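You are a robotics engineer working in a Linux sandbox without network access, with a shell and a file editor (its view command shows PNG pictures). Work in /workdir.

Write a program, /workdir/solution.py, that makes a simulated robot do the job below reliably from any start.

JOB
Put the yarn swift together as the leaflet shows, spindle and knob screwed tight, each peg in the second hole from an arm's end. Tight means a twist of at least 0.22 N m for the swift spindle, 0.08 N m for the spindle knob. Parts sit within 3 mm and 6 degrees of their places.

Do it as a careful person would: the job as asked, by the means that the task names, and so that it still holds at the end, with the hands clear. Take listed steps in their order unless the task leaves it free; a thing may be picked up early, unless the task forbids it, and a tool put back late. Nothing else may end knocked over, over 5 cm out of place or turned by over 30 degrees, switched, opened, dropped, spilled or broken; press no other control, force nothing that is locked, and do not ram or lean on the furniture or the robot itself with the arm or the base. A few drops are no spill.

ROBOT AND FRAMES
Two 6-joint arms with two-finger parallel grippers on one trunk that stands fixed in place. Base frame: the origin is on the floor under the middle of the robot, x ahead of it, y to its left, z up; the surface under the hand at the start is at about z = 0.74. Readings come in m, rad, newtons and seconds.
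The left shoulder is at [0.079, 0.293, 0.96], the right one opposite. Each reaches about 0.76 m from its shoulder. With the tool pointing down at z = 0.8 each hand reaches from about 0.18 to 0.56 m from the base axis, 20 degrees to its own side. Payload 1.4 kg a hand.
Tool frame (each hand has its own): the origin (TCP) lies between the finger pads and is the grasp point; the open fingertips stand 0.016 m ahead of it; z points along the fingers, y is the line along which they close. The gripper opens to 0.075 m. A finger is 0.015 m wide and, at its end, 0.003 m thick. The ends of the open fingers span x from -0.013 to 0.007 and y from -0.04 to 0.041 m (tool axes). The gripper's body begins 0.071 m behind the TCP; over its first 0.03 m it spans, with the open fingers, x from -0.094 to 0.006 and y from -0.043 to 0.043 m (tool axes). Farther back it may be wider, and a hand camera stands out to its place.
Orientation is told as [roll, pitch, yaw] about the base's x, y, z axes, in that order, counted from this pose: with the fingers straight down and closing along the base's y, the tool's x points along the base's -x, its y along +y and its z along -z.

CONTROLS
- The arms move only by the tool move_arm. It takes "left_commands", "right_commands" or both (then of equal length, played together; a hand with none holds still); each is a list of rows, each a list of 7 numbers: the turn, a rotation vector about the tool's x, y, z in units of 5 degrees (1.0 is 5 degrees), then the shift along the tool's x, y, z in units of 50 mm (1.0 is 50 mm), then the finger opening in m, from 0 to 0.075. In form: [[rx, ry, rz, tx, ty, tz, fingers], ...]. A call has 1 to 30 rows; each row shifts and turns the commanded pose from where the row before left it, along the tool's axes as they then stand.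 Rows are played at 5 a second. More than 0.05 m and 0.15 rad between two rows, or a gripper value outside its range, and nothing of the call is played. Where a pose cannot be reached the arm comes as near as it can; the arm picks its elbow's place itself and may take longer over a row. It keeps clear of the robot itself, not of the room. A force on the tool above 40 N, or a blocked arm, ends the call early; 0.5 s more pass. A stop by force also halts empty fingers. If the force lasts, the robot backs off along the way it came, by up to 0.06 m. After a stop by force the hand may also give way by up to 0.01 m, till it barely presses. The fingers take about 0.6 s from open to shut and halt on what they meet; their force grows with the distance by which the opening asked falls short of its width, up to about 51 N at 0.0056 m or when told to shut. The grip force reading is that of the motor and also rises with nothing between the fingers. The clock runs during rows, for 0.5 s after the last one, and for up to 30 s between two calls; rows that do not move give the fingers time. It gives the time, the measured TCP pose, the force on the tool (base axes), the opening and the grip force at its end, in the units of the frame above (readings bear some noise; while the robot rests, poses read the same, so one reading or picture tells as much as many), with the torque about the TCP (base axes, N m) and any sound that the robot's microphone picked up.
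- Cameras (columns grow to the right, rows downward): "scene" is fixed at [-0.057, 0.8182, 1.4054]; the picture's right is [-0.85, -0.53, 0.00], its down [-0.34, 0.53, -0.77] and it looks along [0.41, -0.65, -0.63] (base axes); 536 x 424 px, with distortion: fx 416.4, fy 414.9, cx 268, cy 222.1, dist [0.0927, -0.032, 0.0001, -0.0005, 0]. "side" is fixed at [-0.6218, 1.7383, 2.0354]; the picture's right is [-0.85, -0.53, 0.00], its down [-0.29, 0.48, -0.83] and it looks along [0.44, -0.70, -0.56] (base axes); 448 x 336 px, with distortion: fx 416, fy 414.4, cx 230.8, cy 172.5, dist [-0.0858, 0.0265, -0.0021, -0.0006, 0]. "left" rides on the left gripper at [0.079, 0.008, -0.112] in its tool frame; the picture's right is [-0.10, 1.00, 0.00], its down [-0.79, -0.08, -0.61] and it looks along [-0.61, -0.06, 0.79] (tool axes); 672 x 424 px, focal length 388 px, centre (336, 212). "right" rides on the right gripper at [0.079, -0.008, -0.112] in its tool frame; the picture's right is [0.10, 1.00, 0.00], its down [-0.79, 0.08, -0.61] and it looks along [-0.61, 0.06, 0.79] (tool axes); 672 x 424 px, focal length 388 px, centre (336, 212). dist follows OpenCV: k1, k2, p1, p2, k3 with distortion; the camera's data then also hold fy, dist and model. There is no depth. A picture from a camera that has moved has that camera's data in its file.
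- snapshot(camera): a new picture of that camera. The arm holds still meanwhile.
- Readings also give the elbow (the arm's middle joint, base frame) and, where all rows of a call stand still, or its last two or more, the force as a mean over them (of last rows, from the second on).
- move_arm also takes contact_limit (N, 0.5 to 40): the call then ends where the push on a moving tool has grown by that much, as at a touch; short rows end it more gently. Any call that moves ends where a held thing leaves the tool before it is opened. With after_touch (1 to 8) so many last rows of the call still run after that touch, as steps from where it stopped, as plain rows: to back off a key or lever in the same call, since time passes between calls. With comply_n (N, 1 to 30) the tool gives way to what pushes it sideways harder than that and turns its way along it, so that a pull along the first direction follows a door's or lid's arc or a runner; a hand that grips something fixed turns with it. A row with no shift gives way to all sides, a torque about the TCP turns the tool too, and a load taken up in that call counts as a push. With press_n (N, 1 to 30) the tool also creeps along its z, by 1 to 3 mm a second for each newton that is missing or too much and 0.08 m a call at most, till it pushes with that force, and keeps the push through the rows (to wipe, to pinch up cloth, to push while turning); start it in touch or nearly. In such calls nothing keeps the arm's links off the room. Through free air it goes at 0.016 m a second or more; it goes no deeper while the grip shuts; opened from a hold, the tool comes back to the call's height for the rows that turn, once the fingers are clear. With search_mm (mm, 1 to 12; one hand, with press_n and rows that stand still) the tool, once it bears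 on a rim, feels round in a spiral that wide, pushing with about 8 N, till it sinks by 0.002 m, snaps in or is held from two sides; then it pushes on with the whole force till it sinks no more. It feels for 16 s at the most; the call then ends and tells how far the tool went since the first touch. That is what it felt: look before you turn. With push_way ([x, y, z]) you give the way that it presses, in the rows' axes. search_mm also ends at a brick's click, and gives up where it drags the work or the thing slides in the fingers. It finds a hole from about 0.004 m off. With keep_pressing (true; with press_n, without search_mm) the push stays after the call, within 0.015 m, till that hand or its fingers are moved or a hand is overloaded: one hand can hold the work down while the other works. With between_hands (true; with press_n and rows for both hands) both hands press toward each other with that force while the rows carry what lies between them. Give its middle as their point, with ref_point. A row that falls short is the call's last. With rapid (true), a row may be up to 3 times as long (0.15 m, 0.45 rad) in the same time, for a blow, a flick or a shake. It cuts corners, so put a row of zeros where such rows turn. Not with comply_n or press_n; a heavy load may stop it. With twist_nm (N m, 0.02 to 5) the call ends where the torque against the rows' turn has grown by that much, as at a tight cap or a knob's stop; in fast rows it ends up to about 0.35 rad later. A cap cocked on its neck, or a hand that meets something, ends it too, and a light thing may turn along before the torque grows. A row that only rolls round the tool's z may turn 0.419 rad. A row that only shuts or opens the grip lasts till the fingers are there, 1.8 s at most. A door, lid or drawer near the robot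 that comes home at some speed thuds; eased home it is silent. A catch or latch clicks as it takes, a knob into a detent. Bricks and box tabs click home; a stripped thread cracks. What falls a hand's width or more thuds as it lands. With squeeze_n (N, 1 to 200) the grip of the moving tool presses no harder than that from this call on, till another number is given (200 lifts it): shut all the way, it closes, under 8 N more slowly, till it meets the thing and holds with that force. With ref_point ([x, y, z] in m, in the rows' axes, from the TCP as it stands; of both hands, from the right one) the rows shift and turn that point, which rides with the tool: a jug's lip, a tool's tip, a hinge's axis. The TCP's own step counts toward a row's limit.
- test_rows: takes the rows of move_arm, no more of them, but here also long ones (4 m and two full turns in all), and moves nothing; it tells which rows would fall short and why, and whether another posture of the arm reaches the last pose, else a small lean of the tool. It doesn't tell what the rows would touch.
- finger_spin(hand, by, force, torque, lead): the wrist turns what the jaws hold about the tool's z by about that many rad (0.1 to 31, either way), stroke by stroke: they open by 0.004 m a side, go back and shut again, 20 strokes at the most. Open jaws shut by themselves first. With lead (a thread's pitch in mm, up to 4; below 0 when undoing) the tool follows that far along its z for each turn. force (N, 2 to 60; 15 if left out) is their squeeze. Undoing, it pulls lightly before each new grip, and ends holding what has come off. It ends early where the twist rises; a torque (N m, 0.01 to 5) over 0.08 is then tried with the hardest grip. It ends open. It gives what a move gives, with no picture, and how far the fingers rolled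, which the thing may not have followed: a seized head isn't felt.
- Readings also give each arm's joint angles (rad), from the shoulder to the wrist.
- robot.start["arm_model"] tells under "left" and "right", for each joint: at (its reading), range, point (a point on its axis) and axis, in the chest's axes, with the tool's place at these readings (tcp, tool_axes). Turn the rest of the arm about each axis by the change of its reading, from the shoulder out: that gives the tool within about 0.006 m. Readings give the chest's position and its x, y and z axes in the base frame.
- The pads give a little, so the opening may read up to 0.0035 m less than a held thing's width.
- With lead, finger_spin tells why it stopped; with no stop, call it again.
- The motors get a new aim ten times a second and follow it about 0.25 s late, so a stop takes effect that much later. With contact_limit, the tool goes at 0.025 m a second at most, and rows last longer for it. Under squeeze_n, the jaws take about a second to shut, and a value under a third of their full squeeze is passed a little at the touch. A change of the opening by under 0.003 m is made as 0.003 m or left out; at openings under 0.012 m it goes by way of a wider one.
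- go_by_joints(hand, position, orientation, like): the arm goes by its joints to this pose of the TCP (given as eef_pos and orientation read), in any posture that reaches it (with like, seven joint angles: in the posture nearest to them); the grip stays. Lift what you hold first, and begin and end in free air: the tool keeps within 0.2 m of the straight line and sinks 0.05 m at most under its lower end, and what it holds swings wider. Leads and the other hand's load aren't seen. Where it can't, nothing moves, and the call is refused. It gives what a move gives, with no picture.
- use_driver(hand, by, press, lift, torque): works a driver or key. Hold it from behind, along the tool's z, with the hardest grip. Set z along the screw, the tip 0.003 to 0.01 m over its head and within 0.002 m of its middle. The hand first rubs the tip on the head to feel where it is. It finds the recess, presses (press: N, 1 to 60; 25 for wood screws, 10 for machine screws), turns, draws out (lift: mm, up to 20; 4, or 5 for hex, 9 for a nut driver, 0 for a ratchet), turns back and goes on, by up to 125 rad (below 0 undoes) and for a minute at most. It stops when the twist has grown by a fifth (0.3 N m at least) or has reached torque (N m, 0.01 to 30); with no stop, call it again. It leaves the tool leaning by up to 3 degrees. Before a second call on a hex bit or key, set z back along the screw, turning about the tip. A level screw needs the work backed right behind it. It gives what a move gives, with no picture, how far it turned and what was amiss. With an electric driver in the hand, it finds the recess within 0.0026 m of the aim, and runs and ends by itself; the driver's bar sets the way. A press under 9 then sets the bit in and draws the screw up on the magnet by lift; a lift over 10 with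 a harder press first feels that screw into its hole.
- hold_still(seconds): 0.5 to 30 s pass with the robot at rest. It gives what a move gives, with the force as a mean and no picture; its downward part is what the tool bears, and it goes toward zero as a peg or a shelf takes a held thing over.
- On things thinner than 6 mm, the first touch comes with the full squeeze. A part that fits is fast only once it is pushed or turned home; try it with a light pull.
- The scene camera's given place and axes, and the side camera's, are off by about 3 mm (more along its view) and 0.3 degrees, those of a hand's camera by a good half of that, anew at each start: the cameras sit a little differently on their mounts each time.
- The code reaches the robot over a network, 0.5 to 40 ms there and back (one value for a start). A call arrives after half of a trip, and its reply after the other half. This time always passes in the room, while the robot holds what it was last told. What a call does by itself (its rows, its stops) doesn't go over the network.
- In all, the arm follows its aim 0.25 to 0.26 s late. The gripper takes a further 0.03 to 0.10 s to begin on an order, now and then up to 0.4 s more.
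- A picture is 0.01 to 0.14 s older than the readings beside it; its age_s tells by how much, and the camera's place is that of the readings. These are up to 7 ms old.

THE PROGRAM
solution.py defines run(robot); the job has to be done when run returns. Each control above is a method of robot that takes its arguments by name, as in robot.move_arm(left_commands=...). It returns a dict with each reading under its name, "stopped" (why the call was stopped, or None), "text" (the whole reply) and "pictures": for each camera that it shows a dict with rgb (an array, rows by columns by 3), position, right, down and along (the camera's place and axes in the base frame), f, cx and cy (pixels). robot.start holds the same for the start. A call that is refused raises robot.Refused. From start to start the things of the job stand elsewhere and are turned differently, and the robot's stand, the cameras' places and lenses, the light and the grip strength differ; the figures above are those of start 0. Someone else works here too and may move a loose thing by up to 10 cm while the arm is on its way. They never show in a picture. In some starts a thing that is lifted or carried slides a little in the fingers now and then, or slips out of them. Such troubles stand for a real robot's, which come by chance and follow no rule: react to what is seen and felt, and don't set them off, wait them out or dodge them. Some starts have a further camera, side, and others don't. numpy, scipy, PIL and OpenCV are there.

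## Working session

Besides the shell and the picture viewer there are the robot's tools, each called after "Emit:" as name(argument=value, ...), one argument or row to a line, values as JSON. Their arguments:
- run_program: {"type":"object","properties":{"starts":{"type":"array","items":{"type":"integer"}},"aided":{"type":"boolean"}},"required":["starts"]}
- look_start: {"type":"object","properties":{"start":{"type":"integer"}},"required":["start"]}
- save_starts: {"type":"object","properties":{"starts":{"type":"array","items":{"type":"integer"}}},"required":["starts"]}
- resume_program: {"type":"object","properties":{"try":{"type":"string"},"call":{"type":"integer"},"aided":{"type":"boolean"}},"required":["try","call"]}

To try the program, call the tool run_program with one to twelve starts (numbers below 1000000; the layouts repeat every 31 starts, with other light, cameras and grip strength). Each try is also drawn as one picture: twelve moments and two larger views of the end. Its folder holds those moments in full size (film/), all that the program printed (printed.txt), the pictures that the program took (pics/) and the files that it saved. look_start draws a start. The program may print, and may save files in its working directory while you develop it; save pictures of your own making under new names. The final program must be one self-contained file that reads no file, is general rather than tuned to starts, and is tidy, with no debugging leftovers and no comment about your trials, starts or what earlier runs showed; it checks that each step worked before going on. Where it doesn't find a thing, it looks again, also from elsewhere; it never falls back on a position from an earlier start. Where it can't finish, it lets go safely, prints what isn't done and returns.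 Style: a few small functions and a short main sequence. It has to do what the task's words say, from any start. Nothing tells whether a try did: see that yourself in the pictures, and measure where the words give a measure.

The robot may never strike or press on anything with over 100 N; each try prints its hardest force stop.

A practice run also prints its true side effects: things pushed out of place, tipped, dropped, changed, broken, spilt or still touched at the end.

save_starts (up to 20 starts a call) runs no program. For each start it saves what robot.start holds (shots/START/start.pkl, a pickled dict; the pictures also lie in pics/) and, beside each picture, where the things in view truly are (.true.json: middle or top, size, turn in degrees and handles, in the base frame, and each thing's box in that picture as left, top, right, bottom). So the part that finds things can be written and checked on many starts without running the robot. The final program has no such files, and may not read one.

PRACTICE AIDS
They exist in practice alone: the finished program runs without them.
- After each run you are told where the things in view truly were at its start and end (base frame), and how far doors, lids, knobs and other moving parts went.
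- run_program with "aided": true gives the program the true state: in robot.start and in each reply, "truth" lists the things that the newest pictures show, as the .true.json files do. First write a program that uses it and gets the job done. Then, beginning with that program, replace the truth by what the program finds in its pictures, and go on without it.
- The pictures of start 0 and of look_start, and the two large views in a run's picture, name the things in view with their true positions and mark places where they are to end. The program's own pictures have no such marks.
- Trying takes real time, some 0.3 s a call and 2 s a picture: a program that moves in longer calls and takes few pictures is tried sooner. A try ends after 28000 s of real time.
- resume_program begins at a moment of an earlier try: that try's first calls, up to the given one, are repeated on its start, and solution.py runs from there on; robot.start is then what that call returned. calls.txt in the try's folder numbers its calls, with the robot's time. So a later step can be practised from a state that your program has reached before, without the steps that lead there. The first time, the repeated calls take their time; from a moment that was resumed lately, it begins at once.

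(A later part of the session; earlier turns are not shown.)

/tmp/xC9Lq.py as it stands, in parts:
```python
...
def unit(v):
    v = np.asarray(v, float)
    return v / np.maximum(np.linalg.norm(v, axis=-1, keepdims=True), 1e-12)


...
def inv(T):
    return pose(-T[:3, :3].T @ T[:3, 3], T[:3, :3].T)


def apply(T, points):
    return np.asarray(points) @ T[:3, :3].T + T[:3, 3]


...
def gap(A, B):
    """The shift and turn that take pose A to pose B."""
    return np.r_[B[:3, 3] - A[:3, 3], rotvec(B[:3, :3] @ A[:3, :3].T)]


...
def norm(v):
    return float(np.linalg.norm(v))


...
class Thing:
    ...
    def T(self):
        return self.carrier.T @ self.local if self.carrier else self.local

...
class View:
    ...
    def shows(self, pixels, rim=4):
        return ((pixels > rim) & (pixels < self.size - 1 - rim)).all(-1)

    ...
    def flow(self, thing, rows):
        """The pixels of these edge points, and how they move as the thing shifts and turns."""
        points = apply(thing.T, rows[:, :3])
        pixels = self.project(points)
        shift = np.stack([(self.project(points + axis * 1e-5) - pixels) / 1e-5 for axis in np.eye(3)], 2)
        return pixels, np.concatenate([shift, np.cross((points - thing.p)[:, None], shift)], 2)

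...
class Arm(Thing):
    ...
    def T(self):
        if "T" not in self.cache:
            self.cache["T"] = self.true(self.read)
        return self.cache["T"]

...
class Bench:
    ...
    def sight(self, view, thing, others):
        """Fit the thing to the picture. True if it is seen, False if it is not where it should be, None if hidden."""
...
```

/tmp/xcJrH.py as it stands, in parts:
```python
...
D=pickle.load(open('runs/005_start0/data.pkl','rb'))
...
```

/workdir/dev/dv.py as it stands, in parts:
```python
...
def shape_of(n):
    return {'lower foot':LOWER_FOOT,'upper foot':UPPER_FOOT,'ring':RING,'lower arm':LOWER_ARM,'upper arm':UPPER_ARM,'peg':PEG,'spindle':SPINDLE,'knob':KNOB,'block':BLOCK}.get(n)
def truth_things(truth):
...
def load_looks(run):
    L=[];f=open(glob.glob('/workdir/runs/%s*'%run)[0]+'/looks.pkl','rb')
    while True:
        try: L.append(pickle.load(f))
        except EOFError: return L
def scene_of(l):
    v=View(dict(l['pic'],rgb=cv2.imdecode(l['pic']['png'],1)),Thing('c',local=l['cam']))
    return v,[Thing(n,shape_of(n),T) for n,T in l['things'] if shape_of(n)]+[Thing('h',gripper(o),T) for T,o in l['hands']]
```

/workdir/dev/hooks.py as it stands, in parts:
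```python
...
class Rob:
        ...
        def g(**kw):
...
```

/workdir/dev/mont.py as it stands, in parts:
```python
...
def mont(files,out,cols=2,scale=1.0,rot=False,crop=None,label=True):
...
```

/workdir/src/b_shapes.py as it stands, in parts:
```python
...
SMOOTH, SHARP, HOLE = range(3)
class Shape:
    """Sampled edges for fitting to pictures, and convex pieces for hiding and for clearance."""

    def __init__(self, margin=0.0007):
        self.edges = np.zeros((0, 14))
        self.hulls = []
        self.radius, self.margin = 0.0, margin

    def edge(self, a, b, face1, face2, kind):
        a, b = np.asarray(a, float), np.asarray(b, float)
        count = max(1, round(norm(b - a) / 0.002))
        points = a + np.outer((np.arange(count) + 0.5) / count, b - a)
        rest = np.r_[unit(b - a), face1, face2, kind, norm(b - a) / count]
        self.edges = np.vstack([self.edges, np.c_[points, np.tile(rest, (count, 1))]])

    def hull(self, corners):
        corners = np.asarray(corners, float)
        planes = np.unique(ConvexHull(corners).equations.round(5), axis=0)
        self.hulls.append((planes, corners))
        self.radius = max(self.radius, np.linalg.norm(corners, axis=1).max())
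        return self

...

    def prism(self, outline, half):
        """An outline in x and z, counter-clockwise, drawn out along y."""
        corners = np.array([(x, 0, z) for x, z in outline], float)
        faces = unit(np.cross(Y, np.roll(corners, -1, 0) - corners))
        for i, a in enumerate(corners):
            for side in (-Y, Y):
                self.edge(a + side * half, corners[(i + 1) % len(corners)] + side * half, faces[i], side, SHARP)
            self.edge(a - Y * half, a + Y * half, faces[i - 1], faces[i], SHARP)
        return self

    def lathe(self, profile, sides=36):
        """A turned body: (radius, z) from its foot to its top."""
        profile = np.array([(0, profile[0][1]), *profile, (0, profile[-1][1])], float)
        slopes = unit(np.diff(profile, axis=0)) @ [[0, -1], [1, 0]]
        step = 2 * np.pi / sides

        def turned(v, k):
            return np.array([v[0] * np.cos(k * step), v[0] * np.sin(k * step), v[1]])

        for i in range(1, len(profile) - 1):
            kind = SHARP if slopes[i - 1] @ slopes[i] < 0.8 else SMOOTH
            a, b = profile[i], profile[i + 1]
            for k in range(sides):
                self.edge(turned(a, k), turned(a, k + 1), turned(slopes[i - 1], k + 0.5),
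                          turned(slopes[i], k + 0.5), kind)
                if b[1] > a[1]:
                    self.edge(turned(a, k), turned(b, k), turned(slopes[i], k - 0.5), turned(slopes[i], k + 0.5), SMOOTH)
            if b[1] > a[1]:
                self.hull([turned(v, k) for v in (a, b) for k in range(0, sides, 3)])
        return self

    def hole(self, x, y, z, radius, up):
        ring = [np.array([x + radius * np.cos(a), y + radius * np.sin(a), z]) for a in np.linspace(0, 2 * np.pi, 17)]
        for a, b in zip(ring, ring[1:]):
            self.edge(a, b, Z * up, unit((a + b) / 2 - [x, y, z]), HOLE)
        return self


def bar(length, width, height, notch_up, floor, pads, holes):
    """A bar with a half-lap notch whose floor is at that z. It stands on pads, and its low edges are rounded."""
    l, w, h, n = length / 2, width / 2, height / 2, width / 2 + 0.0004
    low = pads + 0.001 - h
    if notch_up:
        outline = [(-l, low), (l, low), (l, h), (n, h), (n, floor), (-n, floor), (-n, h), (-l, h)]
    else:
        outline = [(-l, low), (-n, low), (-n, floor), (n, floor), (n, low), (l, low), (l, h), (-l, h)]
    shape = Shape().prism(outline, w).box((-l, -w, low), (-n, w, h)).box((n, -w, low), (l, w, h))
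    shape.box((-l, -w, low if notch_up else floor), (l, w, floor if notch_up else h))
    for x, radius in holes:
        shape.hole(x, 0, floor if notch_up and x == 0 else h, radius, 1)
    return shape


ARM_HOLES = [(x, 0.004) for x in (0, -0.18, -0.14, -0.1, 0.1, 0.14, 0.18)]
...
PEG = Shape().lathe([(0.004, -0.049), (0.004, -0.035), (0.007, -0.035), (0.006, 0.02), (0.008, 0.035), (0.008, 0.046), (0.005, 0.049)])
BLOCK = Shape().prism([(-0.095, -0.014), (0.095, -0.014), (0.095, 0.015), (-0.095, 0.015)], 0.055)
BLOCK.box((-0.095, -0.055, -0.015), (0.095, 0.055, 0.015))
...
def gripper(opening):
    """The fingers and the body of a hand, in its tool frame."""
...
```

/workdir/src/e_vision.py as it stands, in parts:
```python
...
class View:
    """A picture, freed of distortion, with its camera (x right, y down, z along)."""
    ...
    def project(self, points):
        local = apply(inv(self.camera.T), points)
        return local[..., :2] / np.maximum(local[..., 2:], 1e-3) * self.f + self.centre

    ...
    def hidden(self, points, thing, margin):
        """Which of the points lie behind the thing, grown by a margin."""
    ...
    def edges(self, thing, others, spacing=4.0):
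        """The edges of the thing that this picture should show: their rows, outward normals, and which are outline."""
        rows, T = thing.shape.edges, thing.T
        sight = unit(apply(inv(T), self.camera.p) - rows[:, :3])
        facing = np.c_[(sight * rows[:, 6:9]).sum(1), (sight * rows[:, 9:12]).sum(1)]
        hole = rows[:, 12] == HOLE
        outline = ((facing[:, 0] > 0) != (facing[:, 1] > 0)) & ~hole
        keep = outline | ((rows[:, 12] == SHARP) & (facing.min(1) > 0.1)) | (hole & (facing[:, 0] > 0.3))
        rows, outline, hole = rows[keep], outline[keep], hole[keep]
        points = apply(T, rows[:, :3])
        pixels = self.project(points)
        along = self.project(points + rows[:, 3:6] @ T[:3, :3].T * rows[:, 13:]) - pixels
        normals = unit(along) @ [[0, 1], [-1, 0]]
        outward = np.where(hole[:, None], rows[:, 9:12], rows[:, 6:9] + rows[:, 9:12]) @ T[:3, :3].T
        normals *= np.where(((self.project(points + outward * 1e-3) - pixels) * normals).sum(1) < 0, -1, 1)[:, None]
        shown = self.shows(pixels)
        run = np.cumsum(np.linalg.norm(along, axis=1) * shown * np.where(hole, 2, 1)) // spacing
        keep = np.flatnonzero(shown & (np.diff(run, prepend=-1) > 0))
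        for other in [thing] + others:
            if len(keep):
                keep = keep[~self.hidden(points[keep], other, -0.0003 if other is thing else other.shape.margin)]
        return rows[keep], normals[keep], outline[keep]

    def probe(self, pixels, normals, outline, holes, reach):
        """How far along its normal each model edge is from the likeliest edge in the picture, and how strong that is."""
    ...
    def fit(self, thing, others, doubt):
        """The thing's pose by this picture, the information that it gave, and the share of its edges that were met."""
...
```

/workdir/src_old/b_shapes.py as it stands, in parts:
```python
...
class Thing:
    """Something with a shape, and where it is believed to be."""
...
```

View /workdir/m.png

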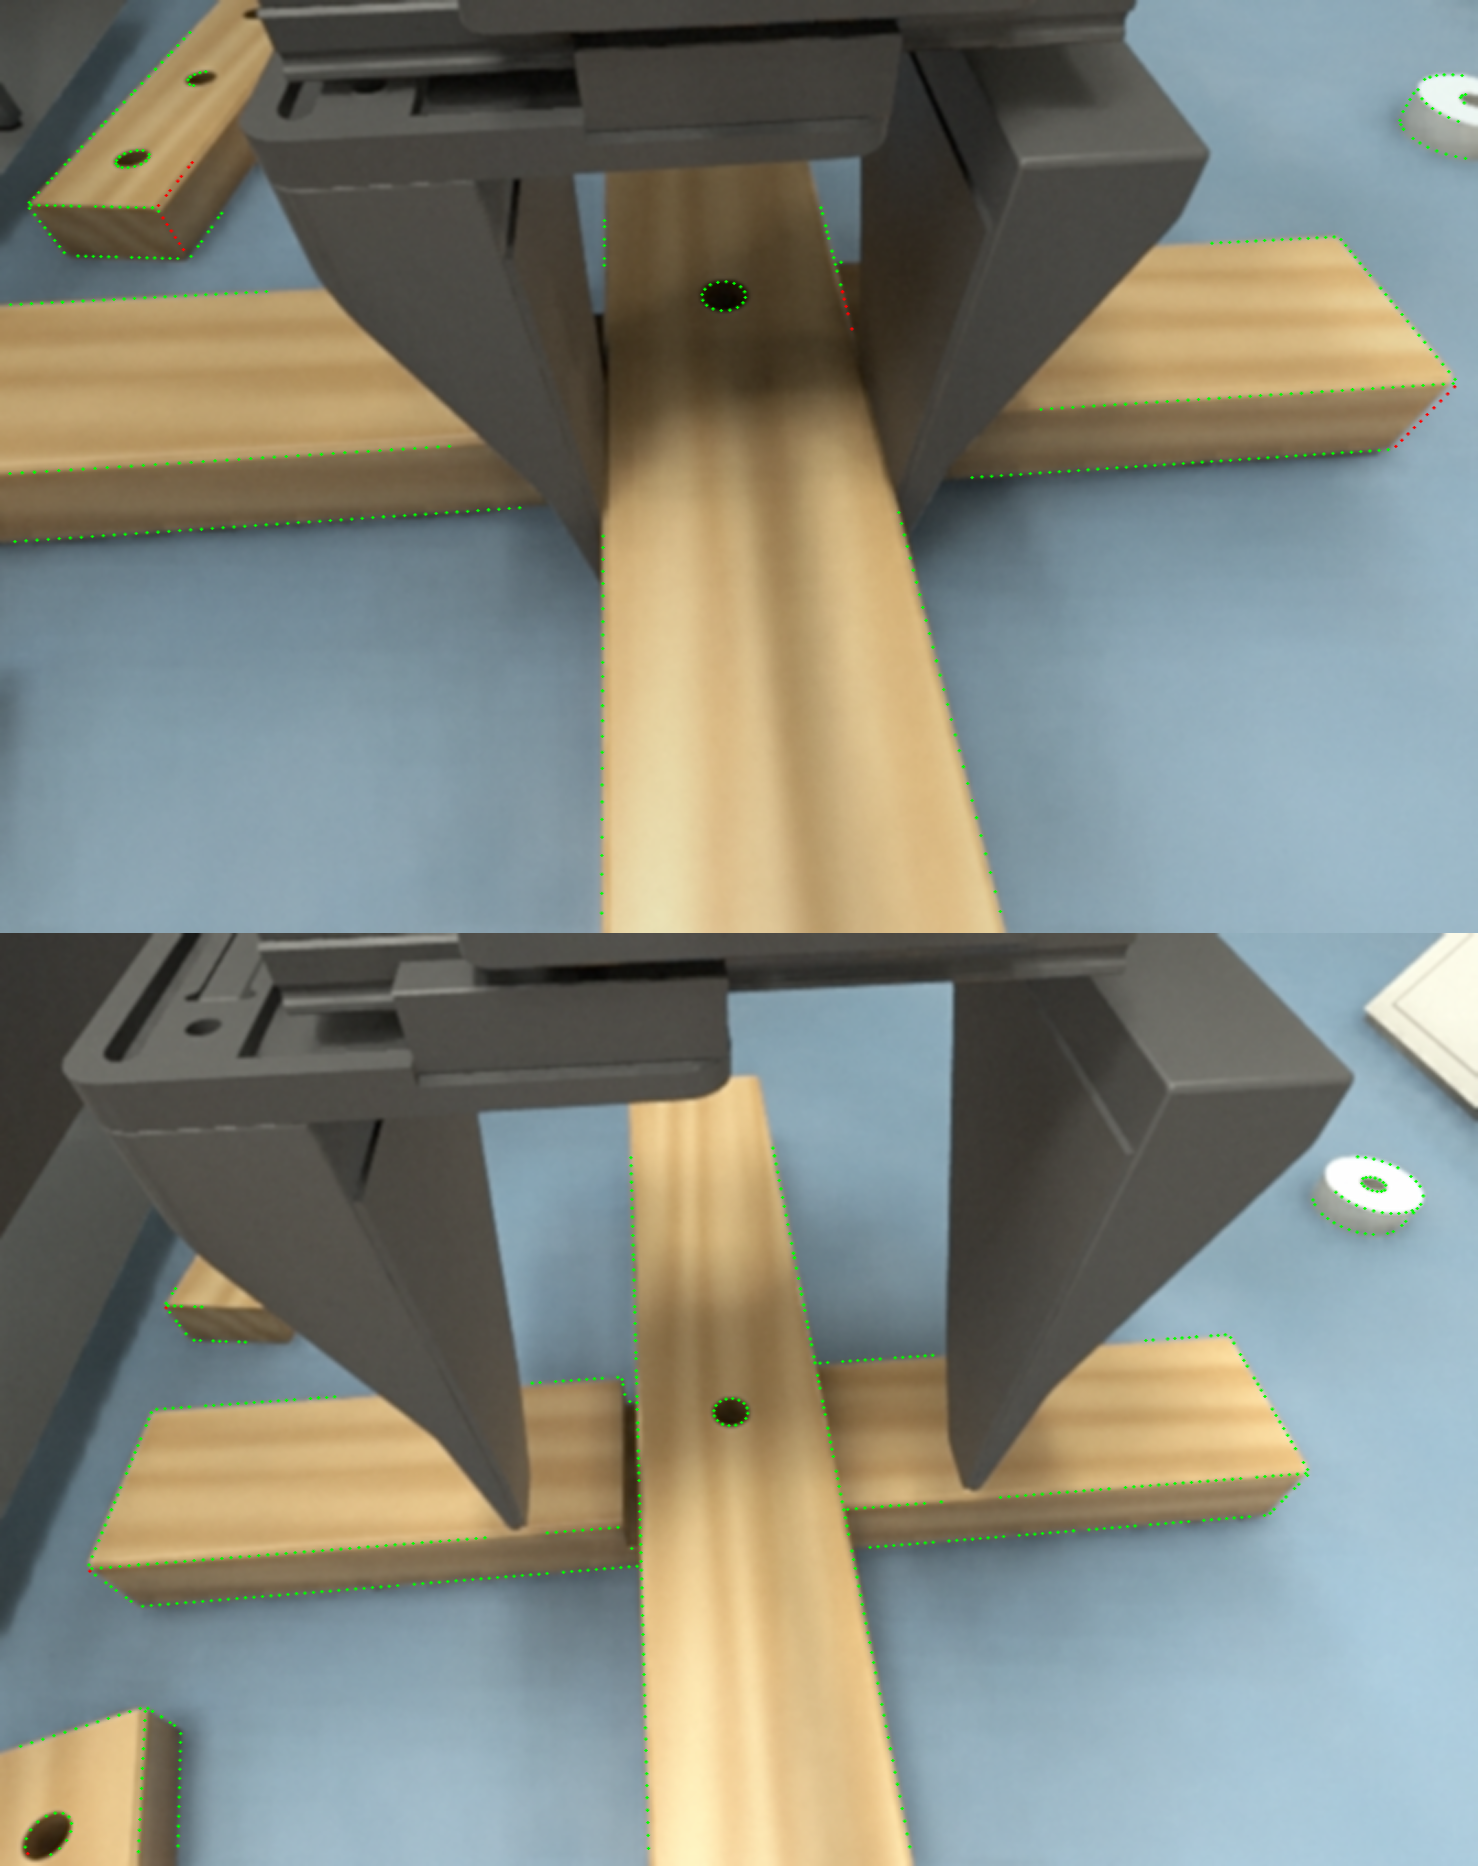

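```bash
cd /workdir && python3 - <<'E'
s=open('src/b_shapes.py').read()
a=s.index('    def __init__(self, margin'); b=s.index('    def hull(')
s=s[:a]+'''    def __init__(self, margin=0.0007):
        self.edges = np.zeros((0, 15))
        self.hulls = []
        self.radius, self.margin = 0.0, margin

    def edge(self, a, b, face1, face2, kind, rounding=0.0):
        a, b = np.asarray(a, float), np.asarray(b, float)
        count = max(1, round((norm(b - a) - 2 * rounding) / 0.002))
        stride = (norm(b - a) - 2 * rounding) / count
        points = a + np.outer(rounding + (np.arange(count) + 0.5) * stride, unit(b - a))
        rest = np.r_[unit(b - a), face1, face2, kind, stride, rounding]
        self.edges = np.vstack([self.edges, np.c_[points, np.tile(rest, (count, 1))]])

'''+s[b:]
s=s.replace('''    def prism(self, outline, half):
        """An outline in x and z, counter-clockwise, drawn out along y."""''','''    def prism(self, outline, half, rounding):
        """An outline in x and z, counter-clockwise, drawn out along y."""''')
s=s.replace("side * half, faces[i], side, SHARP)","side * half, faces[i], side, SHARP, rounding)")
s=s.replace("faces[i - 1], faces[i], SHARP)","faces[i - 1], faces[i], SHARP, rounding)")
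s=s.replace("def bar(length, width, height, notch_up, floor, pads, holes):","def bar(length, width, height, notch_up, floor, pads, holes, rounding=0.0015):")
s=s.replace(", and its low edges are rounded.",".").replace("low = pads + 0.001 - h","low = pads - h").replace("prism(outline, w)","prism(outline, w, rounding)").replace("], 0.055)","], 0.055, 0.002)").replace("-0.014)","-0.015)")
open('src/b_shapes.py','w').write(s)
s=open('src/e_vision.py').read()
s=s.replace('''        rows, outline, hole = rows[keep], outline[keep], hole[keep]
''','''        rows, outline, hole, sight = rows[keep], outline[keep], hole[keep], sight[keep]
        corner = rows[:, 6:9] + rows[:, 9:12]
        rim = unit(np.cross(sight, rows[:, 3:6]))
        rim = np.where(outline[:, None], rim * np.sign((rim * corner).sum(1, keepdims=True)), unit(corner))
        corners = apply(T, rows[:, :3])
        rows[:, :3] += rows[:, 14:] * (rim - corner)
''').replace("rows[:, 13:])","rows[:, 13:14])").replace("rows[:, 9:12], rows[:, 6:9] + rows[:, 9:12]) @","rows[:, 9:12], corner) @").replace("self.hidden(points[keep], other,","self.hidden(corners[keep], other,")
open('src/e_vision.py','w').write(s)
E
cat > dev/resid.py <<'E'
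def residuals(views,name,shape,spread=[.003]*3+[.02]*3,key=None,maxd=0.3,show=True):
    acc={}
    for v,th in views:
        for t in th:
            if t.name!=name or norm(t.p-v.camera.p)>maxd: continue
            u=Thing(name,shape,t.T); others=[o for o in th if o is not t]
            for k in range(2):
                r=v.fit(u,others,np.diag(np.square(spread)))
                if r: u.local=r[0]
            if not r or r[2]<0.6: continue
            rows,nr,ol=v.edges(u,others); pts=apply(u.T,rows[:,:3]); px=v.project(pts); off,w=v.probe(px,nr,ol,rows[:,12]==HOLE,5)
            d=apply(inv(v.camera.T),pts)[:,2]/v.f[0]
            for row,o,ww,dd,oo in zip(rows,off,w,d,ol):
                if ww>.3: acc.setdefault(key(row,oo),[]).append(o*dd*1000)
    if show:
        for k in sorted(acc): a=np.array(acc[k]); print('  ',k,len(a),'med %.2f iqr %.2f'%(np.median(a),np.subtract(*np.percentile(a,[75,25]))))
    return acc
def barkey(row,o):
    if row[12]==HOLE: return ('hole',round(abs(row[0]),1),'')
    f=row[6:9]+row[9:12]; ax='xyz'[np.abs(row[3:6]).argmax()]
    return (ax+(' notch' if abs(row[0])<.024 else ' end' if ax!='x' else ''),('top' if f[2]>.5 else 'bot' if f[2]<-.5 else 'vert'),'outline' if o else 'crease')
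def views005():
    out=pickle.load(open('/tmp/fit0.pkl','rb')); D=pickle.load(open('/workdir/runs/005_start0/data.pkl','rb')); names=[t.name for t in truth_things(D['truth'])]
    return [(View(l['pic'],Thing('c',local=o['cam'])),[Thing(n,shape_of(n),T) for n,T in zip(names,o['things'])]+[Thing('h',gripper(l['read'][l['side']+'_opening']),o['true'])]) for l,o in zip(D['log'],out)]
E
cat dev/resid.py - <<'E' | dev/x.sh
V=views005()+[scene_of(l) for l in load_looks('008')]
for n in ('lower foot','upper foot','lower arm','upper arm','block'):
    print(n); residuals(V,n,shape_of(n),key=barkey)
E
```

```text
lower foot
   ('hole', np.float64(0.0), '') 93 med 0.11 iqr 2.61
   ('x', 'bot', 'outline') 1045 med -0.01 iqr 0.08
   ('x', 'top', 'crease') 864 med 0.01 iqr 0.06
   ('x', 'top', 'outline') 851 med -0.03 iqr 0.09
   ('x notch', 'bot', 'outline') 105 med -0.07 iqr 0.23
   ('x notch', 'top', 'crease') 55 med 0.31 iqr 0.14
   ('x notch', 'top', 'outline') 142 med 0.08 iqr 0.06
   ('y end', 'bot', 'outline') 15 med -0.02 iqr 0.05
   ('y end', 'top', 'crease') 9 med -0.04 iqr 0.05
   ('y end', 'top', 'outline') 281 med 0.12 iqr 0.37
   ('y notch', 'top', 'crease') 225 med 0.02 iqr 0.14
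   ('y notch', 'top', 'outline') 96 med 0.92 iqr 0.60
   ('z end', 'vert', 'crease') 8 med 0.17 iqr 0.08
   ('z end', 'vert', 'outline') 100 med -0.34 iqr 0.30
   ('z notch', 'vert', 'crease') 3 med 0.00 iqr 0.88
   ('z notch', 'vert', 'outline') 23 med 0.08 iqr 0.29
upper foot
   ('hole', np.float64(0.0), '') 411 med 0.15 iqr 0.23
   ('x', 'bot', 'outline') 828 med -0.03 iqr 0.07
   ('x', 'top', 'crease') 757 med 0.04 iqr 0.10
   ('x', 'top', 'outline') 1707 med -0.00 iqr 0.06
   ('x notch', 'bot', 'outline') 220 med 0.10 iqr 0.14
   ('x notch', 'top', 'crease') 219 med -0.10 iqr 0.11
   ('x notch', 'top', 'outline') 512 med -0.02 iqr 0.10
   ('y end', 'bot', 'outline') 5 med 0.52 iqr 0.04
   ('y end', 'top', 'crease') 3 med -0.51 iqr 0.14
   ('y end', 'top', 'outline') 239 med 0.02 iqr 0.19
   ('y notch', 'bot', 'outline') 6 med -0.67 iqr 0.18
   ('z end', 'vert', 'crease') 7 med -0.05 iqr 0.06
   ('z end', 'vert', 'outline') 70 med -0.24 iqr 0.44
   ('z notch', 'vert', 'crease') 13 med 0.02 iqr 0.20
   ('z notch', 'vert', 'outline') 12 med 0.51 iqr 0.18
lower arm
   ('hole', np.float64(0.0), '') 48 med 0.04 iqr 0.14
   ('hole', np.float64(0.1), '') 249 med -0.02 iqr 0.14
   ('hole', np.float64(0.2), '') 97 med -0.08 iqr 0.25
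   ('x', 'bot', 'outline') 255 med -0.05 iqr 0.16
   ('x', 'top', 'crease') 53 med 0.10 iqr 0.10
   ('x', 'top', 'outline') 694 med 0.05 iqr 0.11
   ('x notch', 'bot', 'outline') 35 med 0.05 iqr 0.14
   ('x notch', 'top', 'crease') 3 med 0.41 iqr 0.02
   ('x notch', 'top', 'outline') 92 med 0.18 iqr 0.14
   ('y end', 'top', 'outline') 75 med 0.46 iqr 0.56
   ('y notch', 'top', 'crease') 56 med 0.09 iqr 0.56
   ('y notch', 'top', 'outline') 4 med 0.40 iqr 0.06
   ('z end', 'vert', 'outline') 18 med -0.05 iqr 0.20
   ('z notch', 'vert', 'outline') 6 med 0.21 iqr 0.21
upper arm
   ('hole', np.float64(0.1), '') 55 med 0.07 iqr 0.08
   ('hole', np.float64(0.2), '') 14 med -0.01 iqr 0.16
   ('x', 'bot', 'outline') 59 med -0.04 iqr 0.15
   ('x', 'top', 'crease') 29 med 0.32 iqr 0.28
   ('x', 'top', 'outline') 104 med -0.00 iqr 0.07
   ('y end', 'top', 'outline') 25 med 0.02 iqr 0.04
   ('z end', 'vert', 'outline') 16 med 0.03 iqr 0.10
block
   ('x', 'bot', 'outline') 36 med 0.02 iqr 0.05
   ('x', 'top', 'crease') 50 med 0.02 iqr 0.04
   ('x', 'top', 'outline') 187 med 0.02 iqr 0.05
   ('x notch', 'bot', 'outline') 8 med -0.02 iqr 0.00
   ('x notch', 'top', 'crease') 13 med 0.03 iqr 0.01
   ('x notch', 'top', 'outline') 48 med -0.01 iqr 0.04
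   ('y end', 'bot', 'outline') 29 med 0.02 iqr 0.03
   ('y end', 'top', 'crease') 32 med 0.01 iqr 0.02
   ('y end', 'top', 'outline') 183 med -0.00 iqr 0.08
   ('z end', 'vert', 'outline') 19 med -0.16 iqr 0.13
```

```bash
cd /workdir && cat dev/resid.py - <<'E' | dev/x.sh
V=views005()+[scene_of(l) for l in load_looks('008')]
D=pickle.load(open('/workdir/runs/005_start0/data.pkl','rb')); raws=[l['pic']['rgb'] for l in D['log']]+[cv2.imdecode(l['pic']['png'],1) for l in load_looks('008')]
ims=[]
for name,pts in (('lower foot',[[0,0,0]]),('lower foot',[[.135,0,0],[-.135,0,0]]),('lower arm',[[0,0,0]]),('lower arm',[[.19,0,0],[-.19,0,0]]),('upper foot',[[0,0,0]])):
    c=[]
    for (v,th),raw in zip(V,raws):
        t=[t for t in th if t.name==name][0]
        for p in apply(t.T,np.array(pts,float)):
            u=v.project(p); 
            if v.shows(u,60) and not any(v.hidden(p[None]+Z*.012,o,.004)[0] for o in th if o is not t): c.append((norm(p-v.camera.p),u,raw))
    c.sort(key=lambda a:a[0])
    for d,u,raw in c[:3]:
        r=int(min(58,0.04/d*388)); x,y=u.astype(int); ims.append(cv2.resize(raw[y-r:y+r,x-r:x+r][::-1,::-1,::-1],(360,360),interpolation=cv2.INTER_CUBIC))
mont(ims,'m.png',5)
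E
```

```text
(no output)
```

View /workdir/m.png

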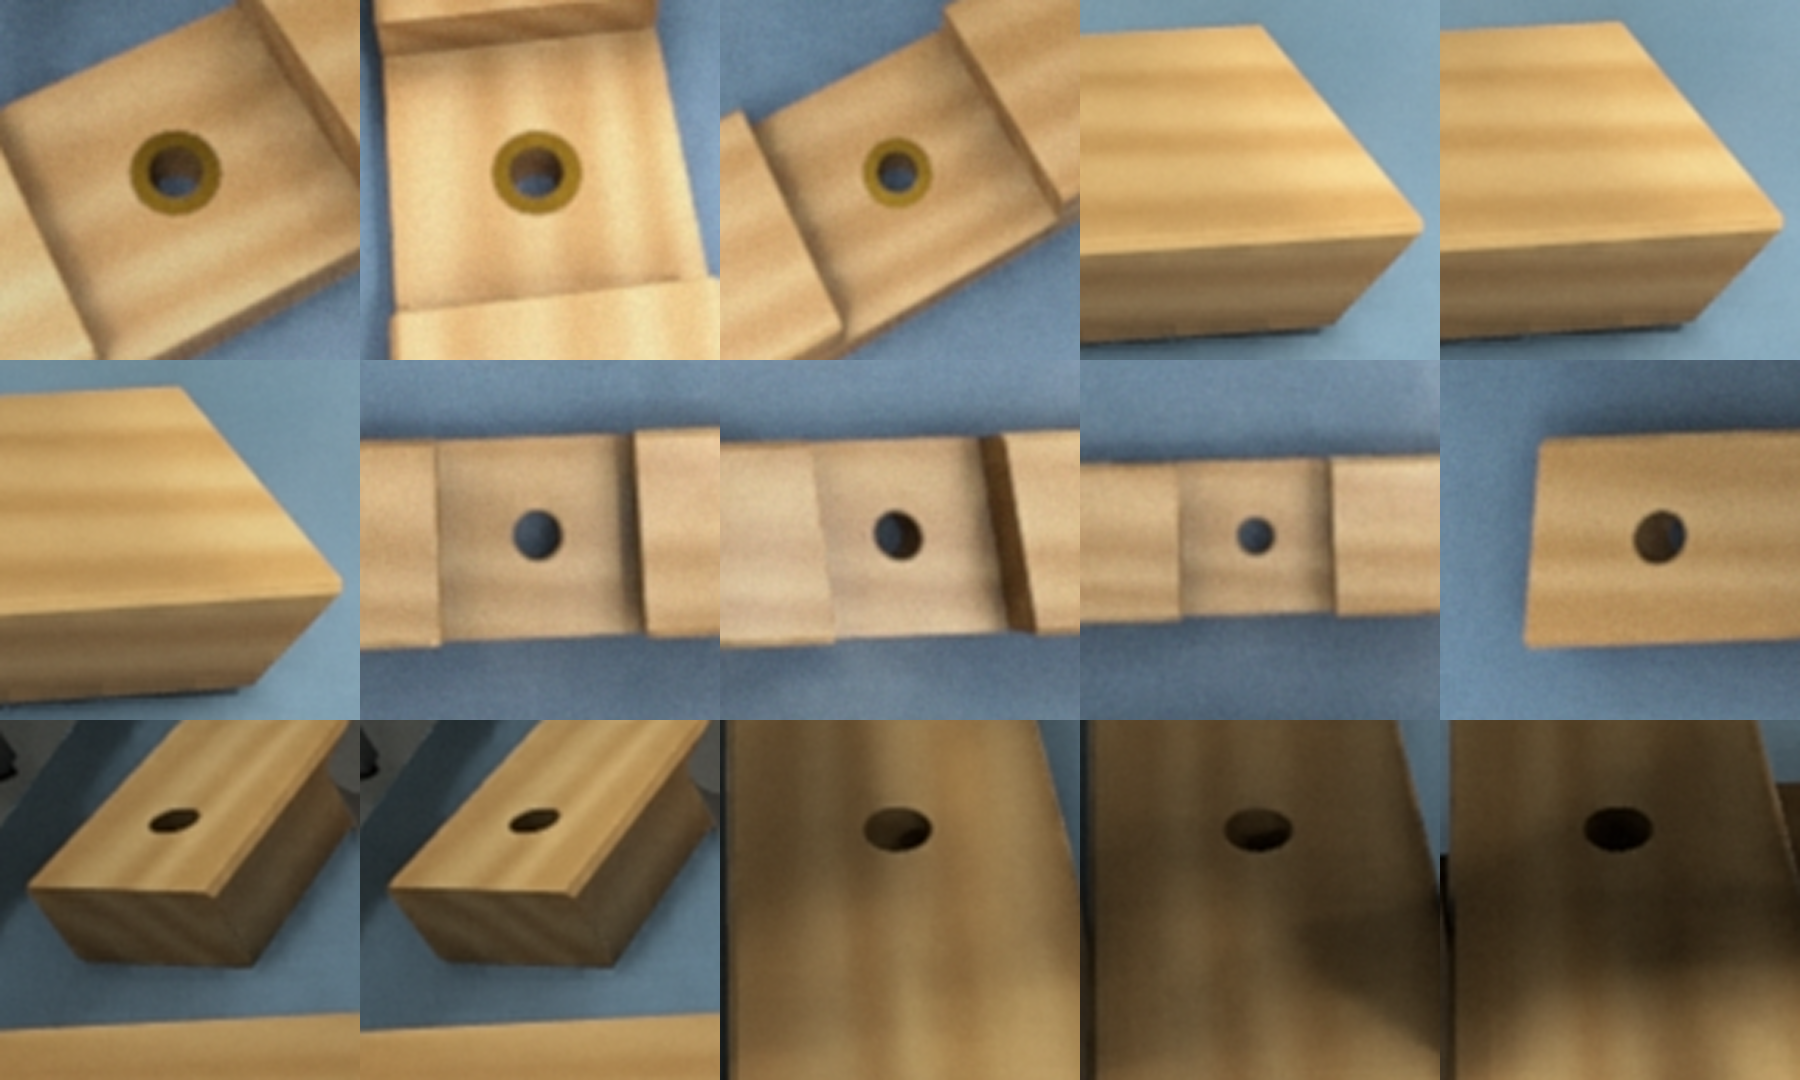

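```bash
cd /workdir && python3 - <<'E'
s=open('src/b_shapes.py').read()
s=s.replace('''        count = max(1, round((norm(b - a) - 2 * rounding) / 0.002))
        stride = (norm(b - a) - 2 * rounding) / count
        points = a + np.outer(rounding + (np.arange(count) + 0.5) * stride, unit(b - a))
        rest = np.r_[unit(b - a), face1, face2, kind, stride, rounding]
''','''        count = int(norm(b - a) / 0.00201) + 1
        points = a + np.outer((np.arange(count) + 0.5) / count, b - a)
        rest = np.r_[unit(b - a), face1, face2, kind, norm(b - a) / count, rounding]
''')
a=s.index("    def prism("); b=s.index("    def lathe(")
s=s[:a]+'''    def prism(self, outline, half, rounding):
        """An outline in x and z, counter-clockwise, drawn out along y. Its long edges are rounded."""
        corners = np.array([(x, 0, z) for x, z in outline], float)
        faces = unit(np.cross(Y, np.roll(corners, -1, 0) - corners))
        for i, (a, b) in enumerate(zip(corners, np.roll(corners, -1, 0))):
            for side in (-Y, Y):
                self.edge(a + side * half, b + side * half, faces[i], side, SHARP, rounding * (abs(b[0] - a[0]) > 0.05))
            self.edge(a - Y * half, a + Y * half, faces[i - 1], faces[i], SHARP)
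        return self

'''+s[b:]
s=s.replace("def bar(length, width, height, notch_up, floor, pads, holes, rounding=0.0015):","def bar(length, width, height, notch_up, floor, pads, holes, rounding=0.0015, play=0.0004):").replace("width / 2 + 0.0004","width / 2 + play")
open('src/b_shapes.py','w').write(s)
E
cat >> dev/resid.py <<'E'
def calib(views,name,make,p0,sd,spread=[.003]*3+[.02]*3,maxd=0.3,rounds=3,minmet=0.6,reach=4,fixpose=None):
    """p in mm"""
    p=np.array(p0,float); n=len(p); S=np.diag(np.square(spread))
    for rnd in range(rounds):
        sh=make(p/1000); shs=[make((p+1e-4*e)/1000) for e in np.eye(n)]
        H=np.diag(1/np.square(sd)); b=H@(np.array(p0)-p); cnt=0; rs=[]
        for v,th in views:
            for t in th:
                if t.name!=name or norm(t.p-v.camera.p)>maxd: continue
                u=Thing(name,sh,t.T); others=[o for o in th if o is not t]
                r=v.fit(u,others,S)
                if not r or r[2]<minmet: continue
                u.local=r[0]
                rows,nr,ol=v.edges(u,others)
                if len(rows)<12: continue
                px,fl=v.flow(u,rows); off,w=v.probe(px,nr,ol,rows[:,12]==HOLE,reach)
                Jp=np.einsum('pi,pik->pk',nr,fl); cols=[]
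                for s2 in shs:
                    r2=v.edges(Thing(name,s2,u.T),others)[0]
                    if len(r2)!=len(rows) or np.abs(r2[:,:3]-rows[:,:3]).max()>1e-5: break
                    cols.append(((v.project(apply(u.T,r2[:,:3]))-px)*nr).sum(1)/1e-4)
                else:
                    J=np.c_[np.column_stack(cols),Jp]; w=w/(1+(off/1.2)**2)**2/0.7**2
                    A=J.T@(J*w[:,None]); g=J.T@(w*off); A[n:,n:]+=np.linalg.inv(S); g[n:]-=np.linalg.inv(S)@gap(t.T,u.T)
                    K=A[:n,n:]@np.linalg.inv(A[n:,n:]); H+=A[:n,:n]-K@A[n:,:n]; b+=g[:n]-K@g[n:]; cnt+=1; rs.append(r[2])
        p+=np.linalg.solve(H,b)
    print(name,cnt,'met %.2f'%np.mean(rs),p.round(2),'+-',np.sqrt(np.diag(np.linalg.inv(H))).round(2))
    return p
E
cat dev/resid.py - <<'E' | dev/x.sh
V=views005()+[scene_of(l) for l in load_looks('008')]
print('len width floor pads hole round play')
calib(V,'lower foot',lambda p:bar(p[0],p[1],.024,True,p[2],p[3],[(0,p[4])],p[5],p[6]),[280,44,1.4,3,6.6,1.5,.4],[.1,1,1,1,1,1,1])
calib(V,'upper foot',lambda p:bar(p[0],p[1],.024,False,p[2],p[3],[(0,p[4])],p[5],p[6]),[280,44,1.4,3,4.2,1.5,.4],[.1,1,1,1,1,1,1])
calib(V,'lower arm',lambda p:bar(p[0],p[1],.016,True,p[2],p[3],[(x,p[4]) for x,_ in ARM_HOLES],p[5],p[6]),[400,32,0,0,4.1,1.5,.4],[.3,1,1,1,1,1,1],maxd=.35)
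calib(V,'upper arm',lambda p:bar(p[0],p[1],.016,False,p[2],p[3],[(x,p[4]) for x,_ in ARM_HOLES],p[5],p[6]),[400,32,0,0,4.1,1.5,.4],[.3,1,1,1,1,1,1],maxd=.35)
calib(V,'ring',lambda p:Shape().lathe([(p[0],p[1]),(p[2],.005)]).hole(0,0,.005,p[3],1),[15,-5,15,4.2],[1,1,.3,1],spread=[.001]*3+[.005]*3)
E
```

```text
len width floor pads hole round play
lower foot 18 met 0.97 [280.02  43.5    1.55   3.53   6.71   0.62   0.45] +- [0.1  0.09 0.09 0.11 0.04 0.13 0.04]
upper foot 31 met 0.98 [280.02  43.84   2.39   4.05   4.35   0.48   0.57] +- [0.1  0.13 0.19 0.23 0.02 0.26 0.11]
lower arm 13 met 0.98 [400.04  32.12   0.14   0.93   3.98   1.37   0.18] +- [0.15 0.04 0.1  0.2  0.02 0.17 0.06]
upper arm 14 met 0.97 [400.03  31.55   1.88   1.53   3.94   0.45   0.61] +- [0.21 0.13 0.67 0.3  0.03 0.35 0.49]
ring 7 met 0.95 [14.78 -5.59 15.23  4.05] +- [0.08 0.22 0.04 0.04]
```

```bash
cd /workdir && cat dev/resid.py - <<'E' | dev/x.sh
V=views005()+[scene_of(l) for l in load_looks('008')]
print('len width floor pads hole round play')
for n,up,L,W,H,p0 in (('lower foot',True,280,44,.024,[1.5,3,6.7]),('upper foot',False,280,44,.024,[1.5,3,4.35]),('lower arm',True,400,32,.016,[0,0,4])):
    mk=lambda p:bar(p[0],p[1],H,up,p[2],p[3],[(x,p[4]) for x,_ in (ARM_HOLES if L>300 else [(0,0)])],p[5],p[6])
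    p=calib(V,n,mk,[L,W,*p0,1.5,.4],[.01,.01,.01,1,1,1,1],spread=[.0015]*3+[.005]*3)
    residuals(V,n,mk(p/1000),key=barkey,spread=[.0015]*3+[.005]*3)
E
```

```text
len width floor pads hole round play
lower foot 18 met 0.95 [280.    44.     1.5    3.86   6.76   0.75   0.32] +- [0.01 0.01 0.01 0.08 0.03 0.07 0.03]
   ('hole', np.float64(0.0), '') 157 med -0.00 iqr 0.12
   ('x', 'bot', 'outline') 1057 med -0.01 iqr 0.08
   ('x', 'top', 'crease') 916 med 0.01 iqr 0.07
   ('x', 'top', 'outline') 863 med -0.01 iqr 0.06
   ('x notch', 'bot', 'outline') 105 med -0.04 iqr 0.30
   ('x notch', 'top', 'crease') 78 med 0.03 iqr 0.06
   ('x notch', 'top', 'outline') 164 med -0.01 iqr 0.08
   ('y end', 'bot', 'outline') 17 med 0.03 iqr 0.04
   ('y end', 'top', 'crease') 10 med -0.27 iqr 0.02
   ('y end', 'top', 'outline') 298 med 0.02 iqr 0.14
   ('y notch', 'top', 'crease') 243 med 0.00 iqr 0.12
   ('y notch', 'top', 'outline') 106 med 0.01 iqr 0.08
   ('z end', 'vert', 'crease') 8 med 0.04 iqr 0.10
   ('z end', 'vert', 'outline') 116 med -0.86 iqr 0.24
   ('z notch', 'vert', 'crease') 5 med -0.35 iqr 0.39
   ('z notch', 'vert', 'outline') 33 med -0.05 iqr 0.58
upper foot 31 met 0.98 [280.    43.99   1.51   4.28   4.36   0.42   0.61] +- [0.01 0.01 0.01 0.11 0.02 0.08 0.1 ]
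   ('hole', np.float64(0.0), '') 410 med -0.01 iqr 0.23
   ('x', 'bot', 'outline') 845 med -0.03 iqr 0.09
   ('x', 'top', 'crease') 768 med 0.06 iqr 0.10
   ('x', 'top', 'outline') 1703 med -0.01 iqr 0.06
   ('x notch', 'bot', 'outline') 249 med -0.24 iqr 0.21
   ('x notch', 'top', 'crease') 218 med -0.05 iqr 0.11
   ('x notch', 'top', 'outline') 519 med -0.04 iqr 0.11
   ('y end', 'bot', 'outline') 6 med 0.41 iqr 0.10
   ('y end', 'top', 'crease') 3 med -0.54 iqr 1.19
   ('y end', 'top', 'outline') 247 med 0.06 iqr 0.08
   ('y notch', 'bot', 'outline') 14 med -0.58 iqr 0.15
   ('z end', 'vert', 'crease') 7 med -0.10 iqr 0.05
   ('z end', 'vert', 'outline') 77 med -0.56 iqr 0.52
   ('z notch', 'vert', 'crease') 14 med 0.12 iqr 0.41
   ('z notch', 'vert', 'outline') 13 med 0.04 iqr 0.22
lower arm 7 met 0.98 [400.    32.     0.     1.27   4.01   0.88   0.27] +- [0.01 0.01 0.01 0.19 0.02 0.15 0.08]
   ('hole', np.float64(0.0), '') 48 med 0.04 iqr 0.08
   ('hole', np.float64(0.1), '') 249 med -0.04 iqr 0.16
   ('hole', np.float64(0.2), '') 98 med -0.07 iqr 0.18
   ('x', 'bot', 'outline') 256 med -0.05 iqr 0.23
   ('x', 'top', 'crease') 55 med 0.11 iqr 0.09
   ('x', 'top', 'outline') 696 med 0.02 iqr 0.10
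   ('x notch', 'bot', 'outline') 37 med 0.07 iqr 0.12
   ('x notch', 'top', 'crease') 6 med -0.34 iqr 0.05
   ('x notch', 'top', 'outline') 107 med 0.07 iqr 0.10
   ('y end', 'top', 'outline') 81 med 0.04 iqr 0.11
   ('y notch', 'top', 'crease') 64 med 0.01 iqr 0.33
   ('y notch', 'top', 'outline') 6 med -0.30 iqr 0.08
   ('z end', 'vert', 'outline') 20 med -0.30 iqr 0.74
   ('z notch', 'vert', 'crease') 1 med -1.65 iqr 0.00
   ('z notch', 'vert', 'outline') 8 med -0.18 iqr 0.05
```

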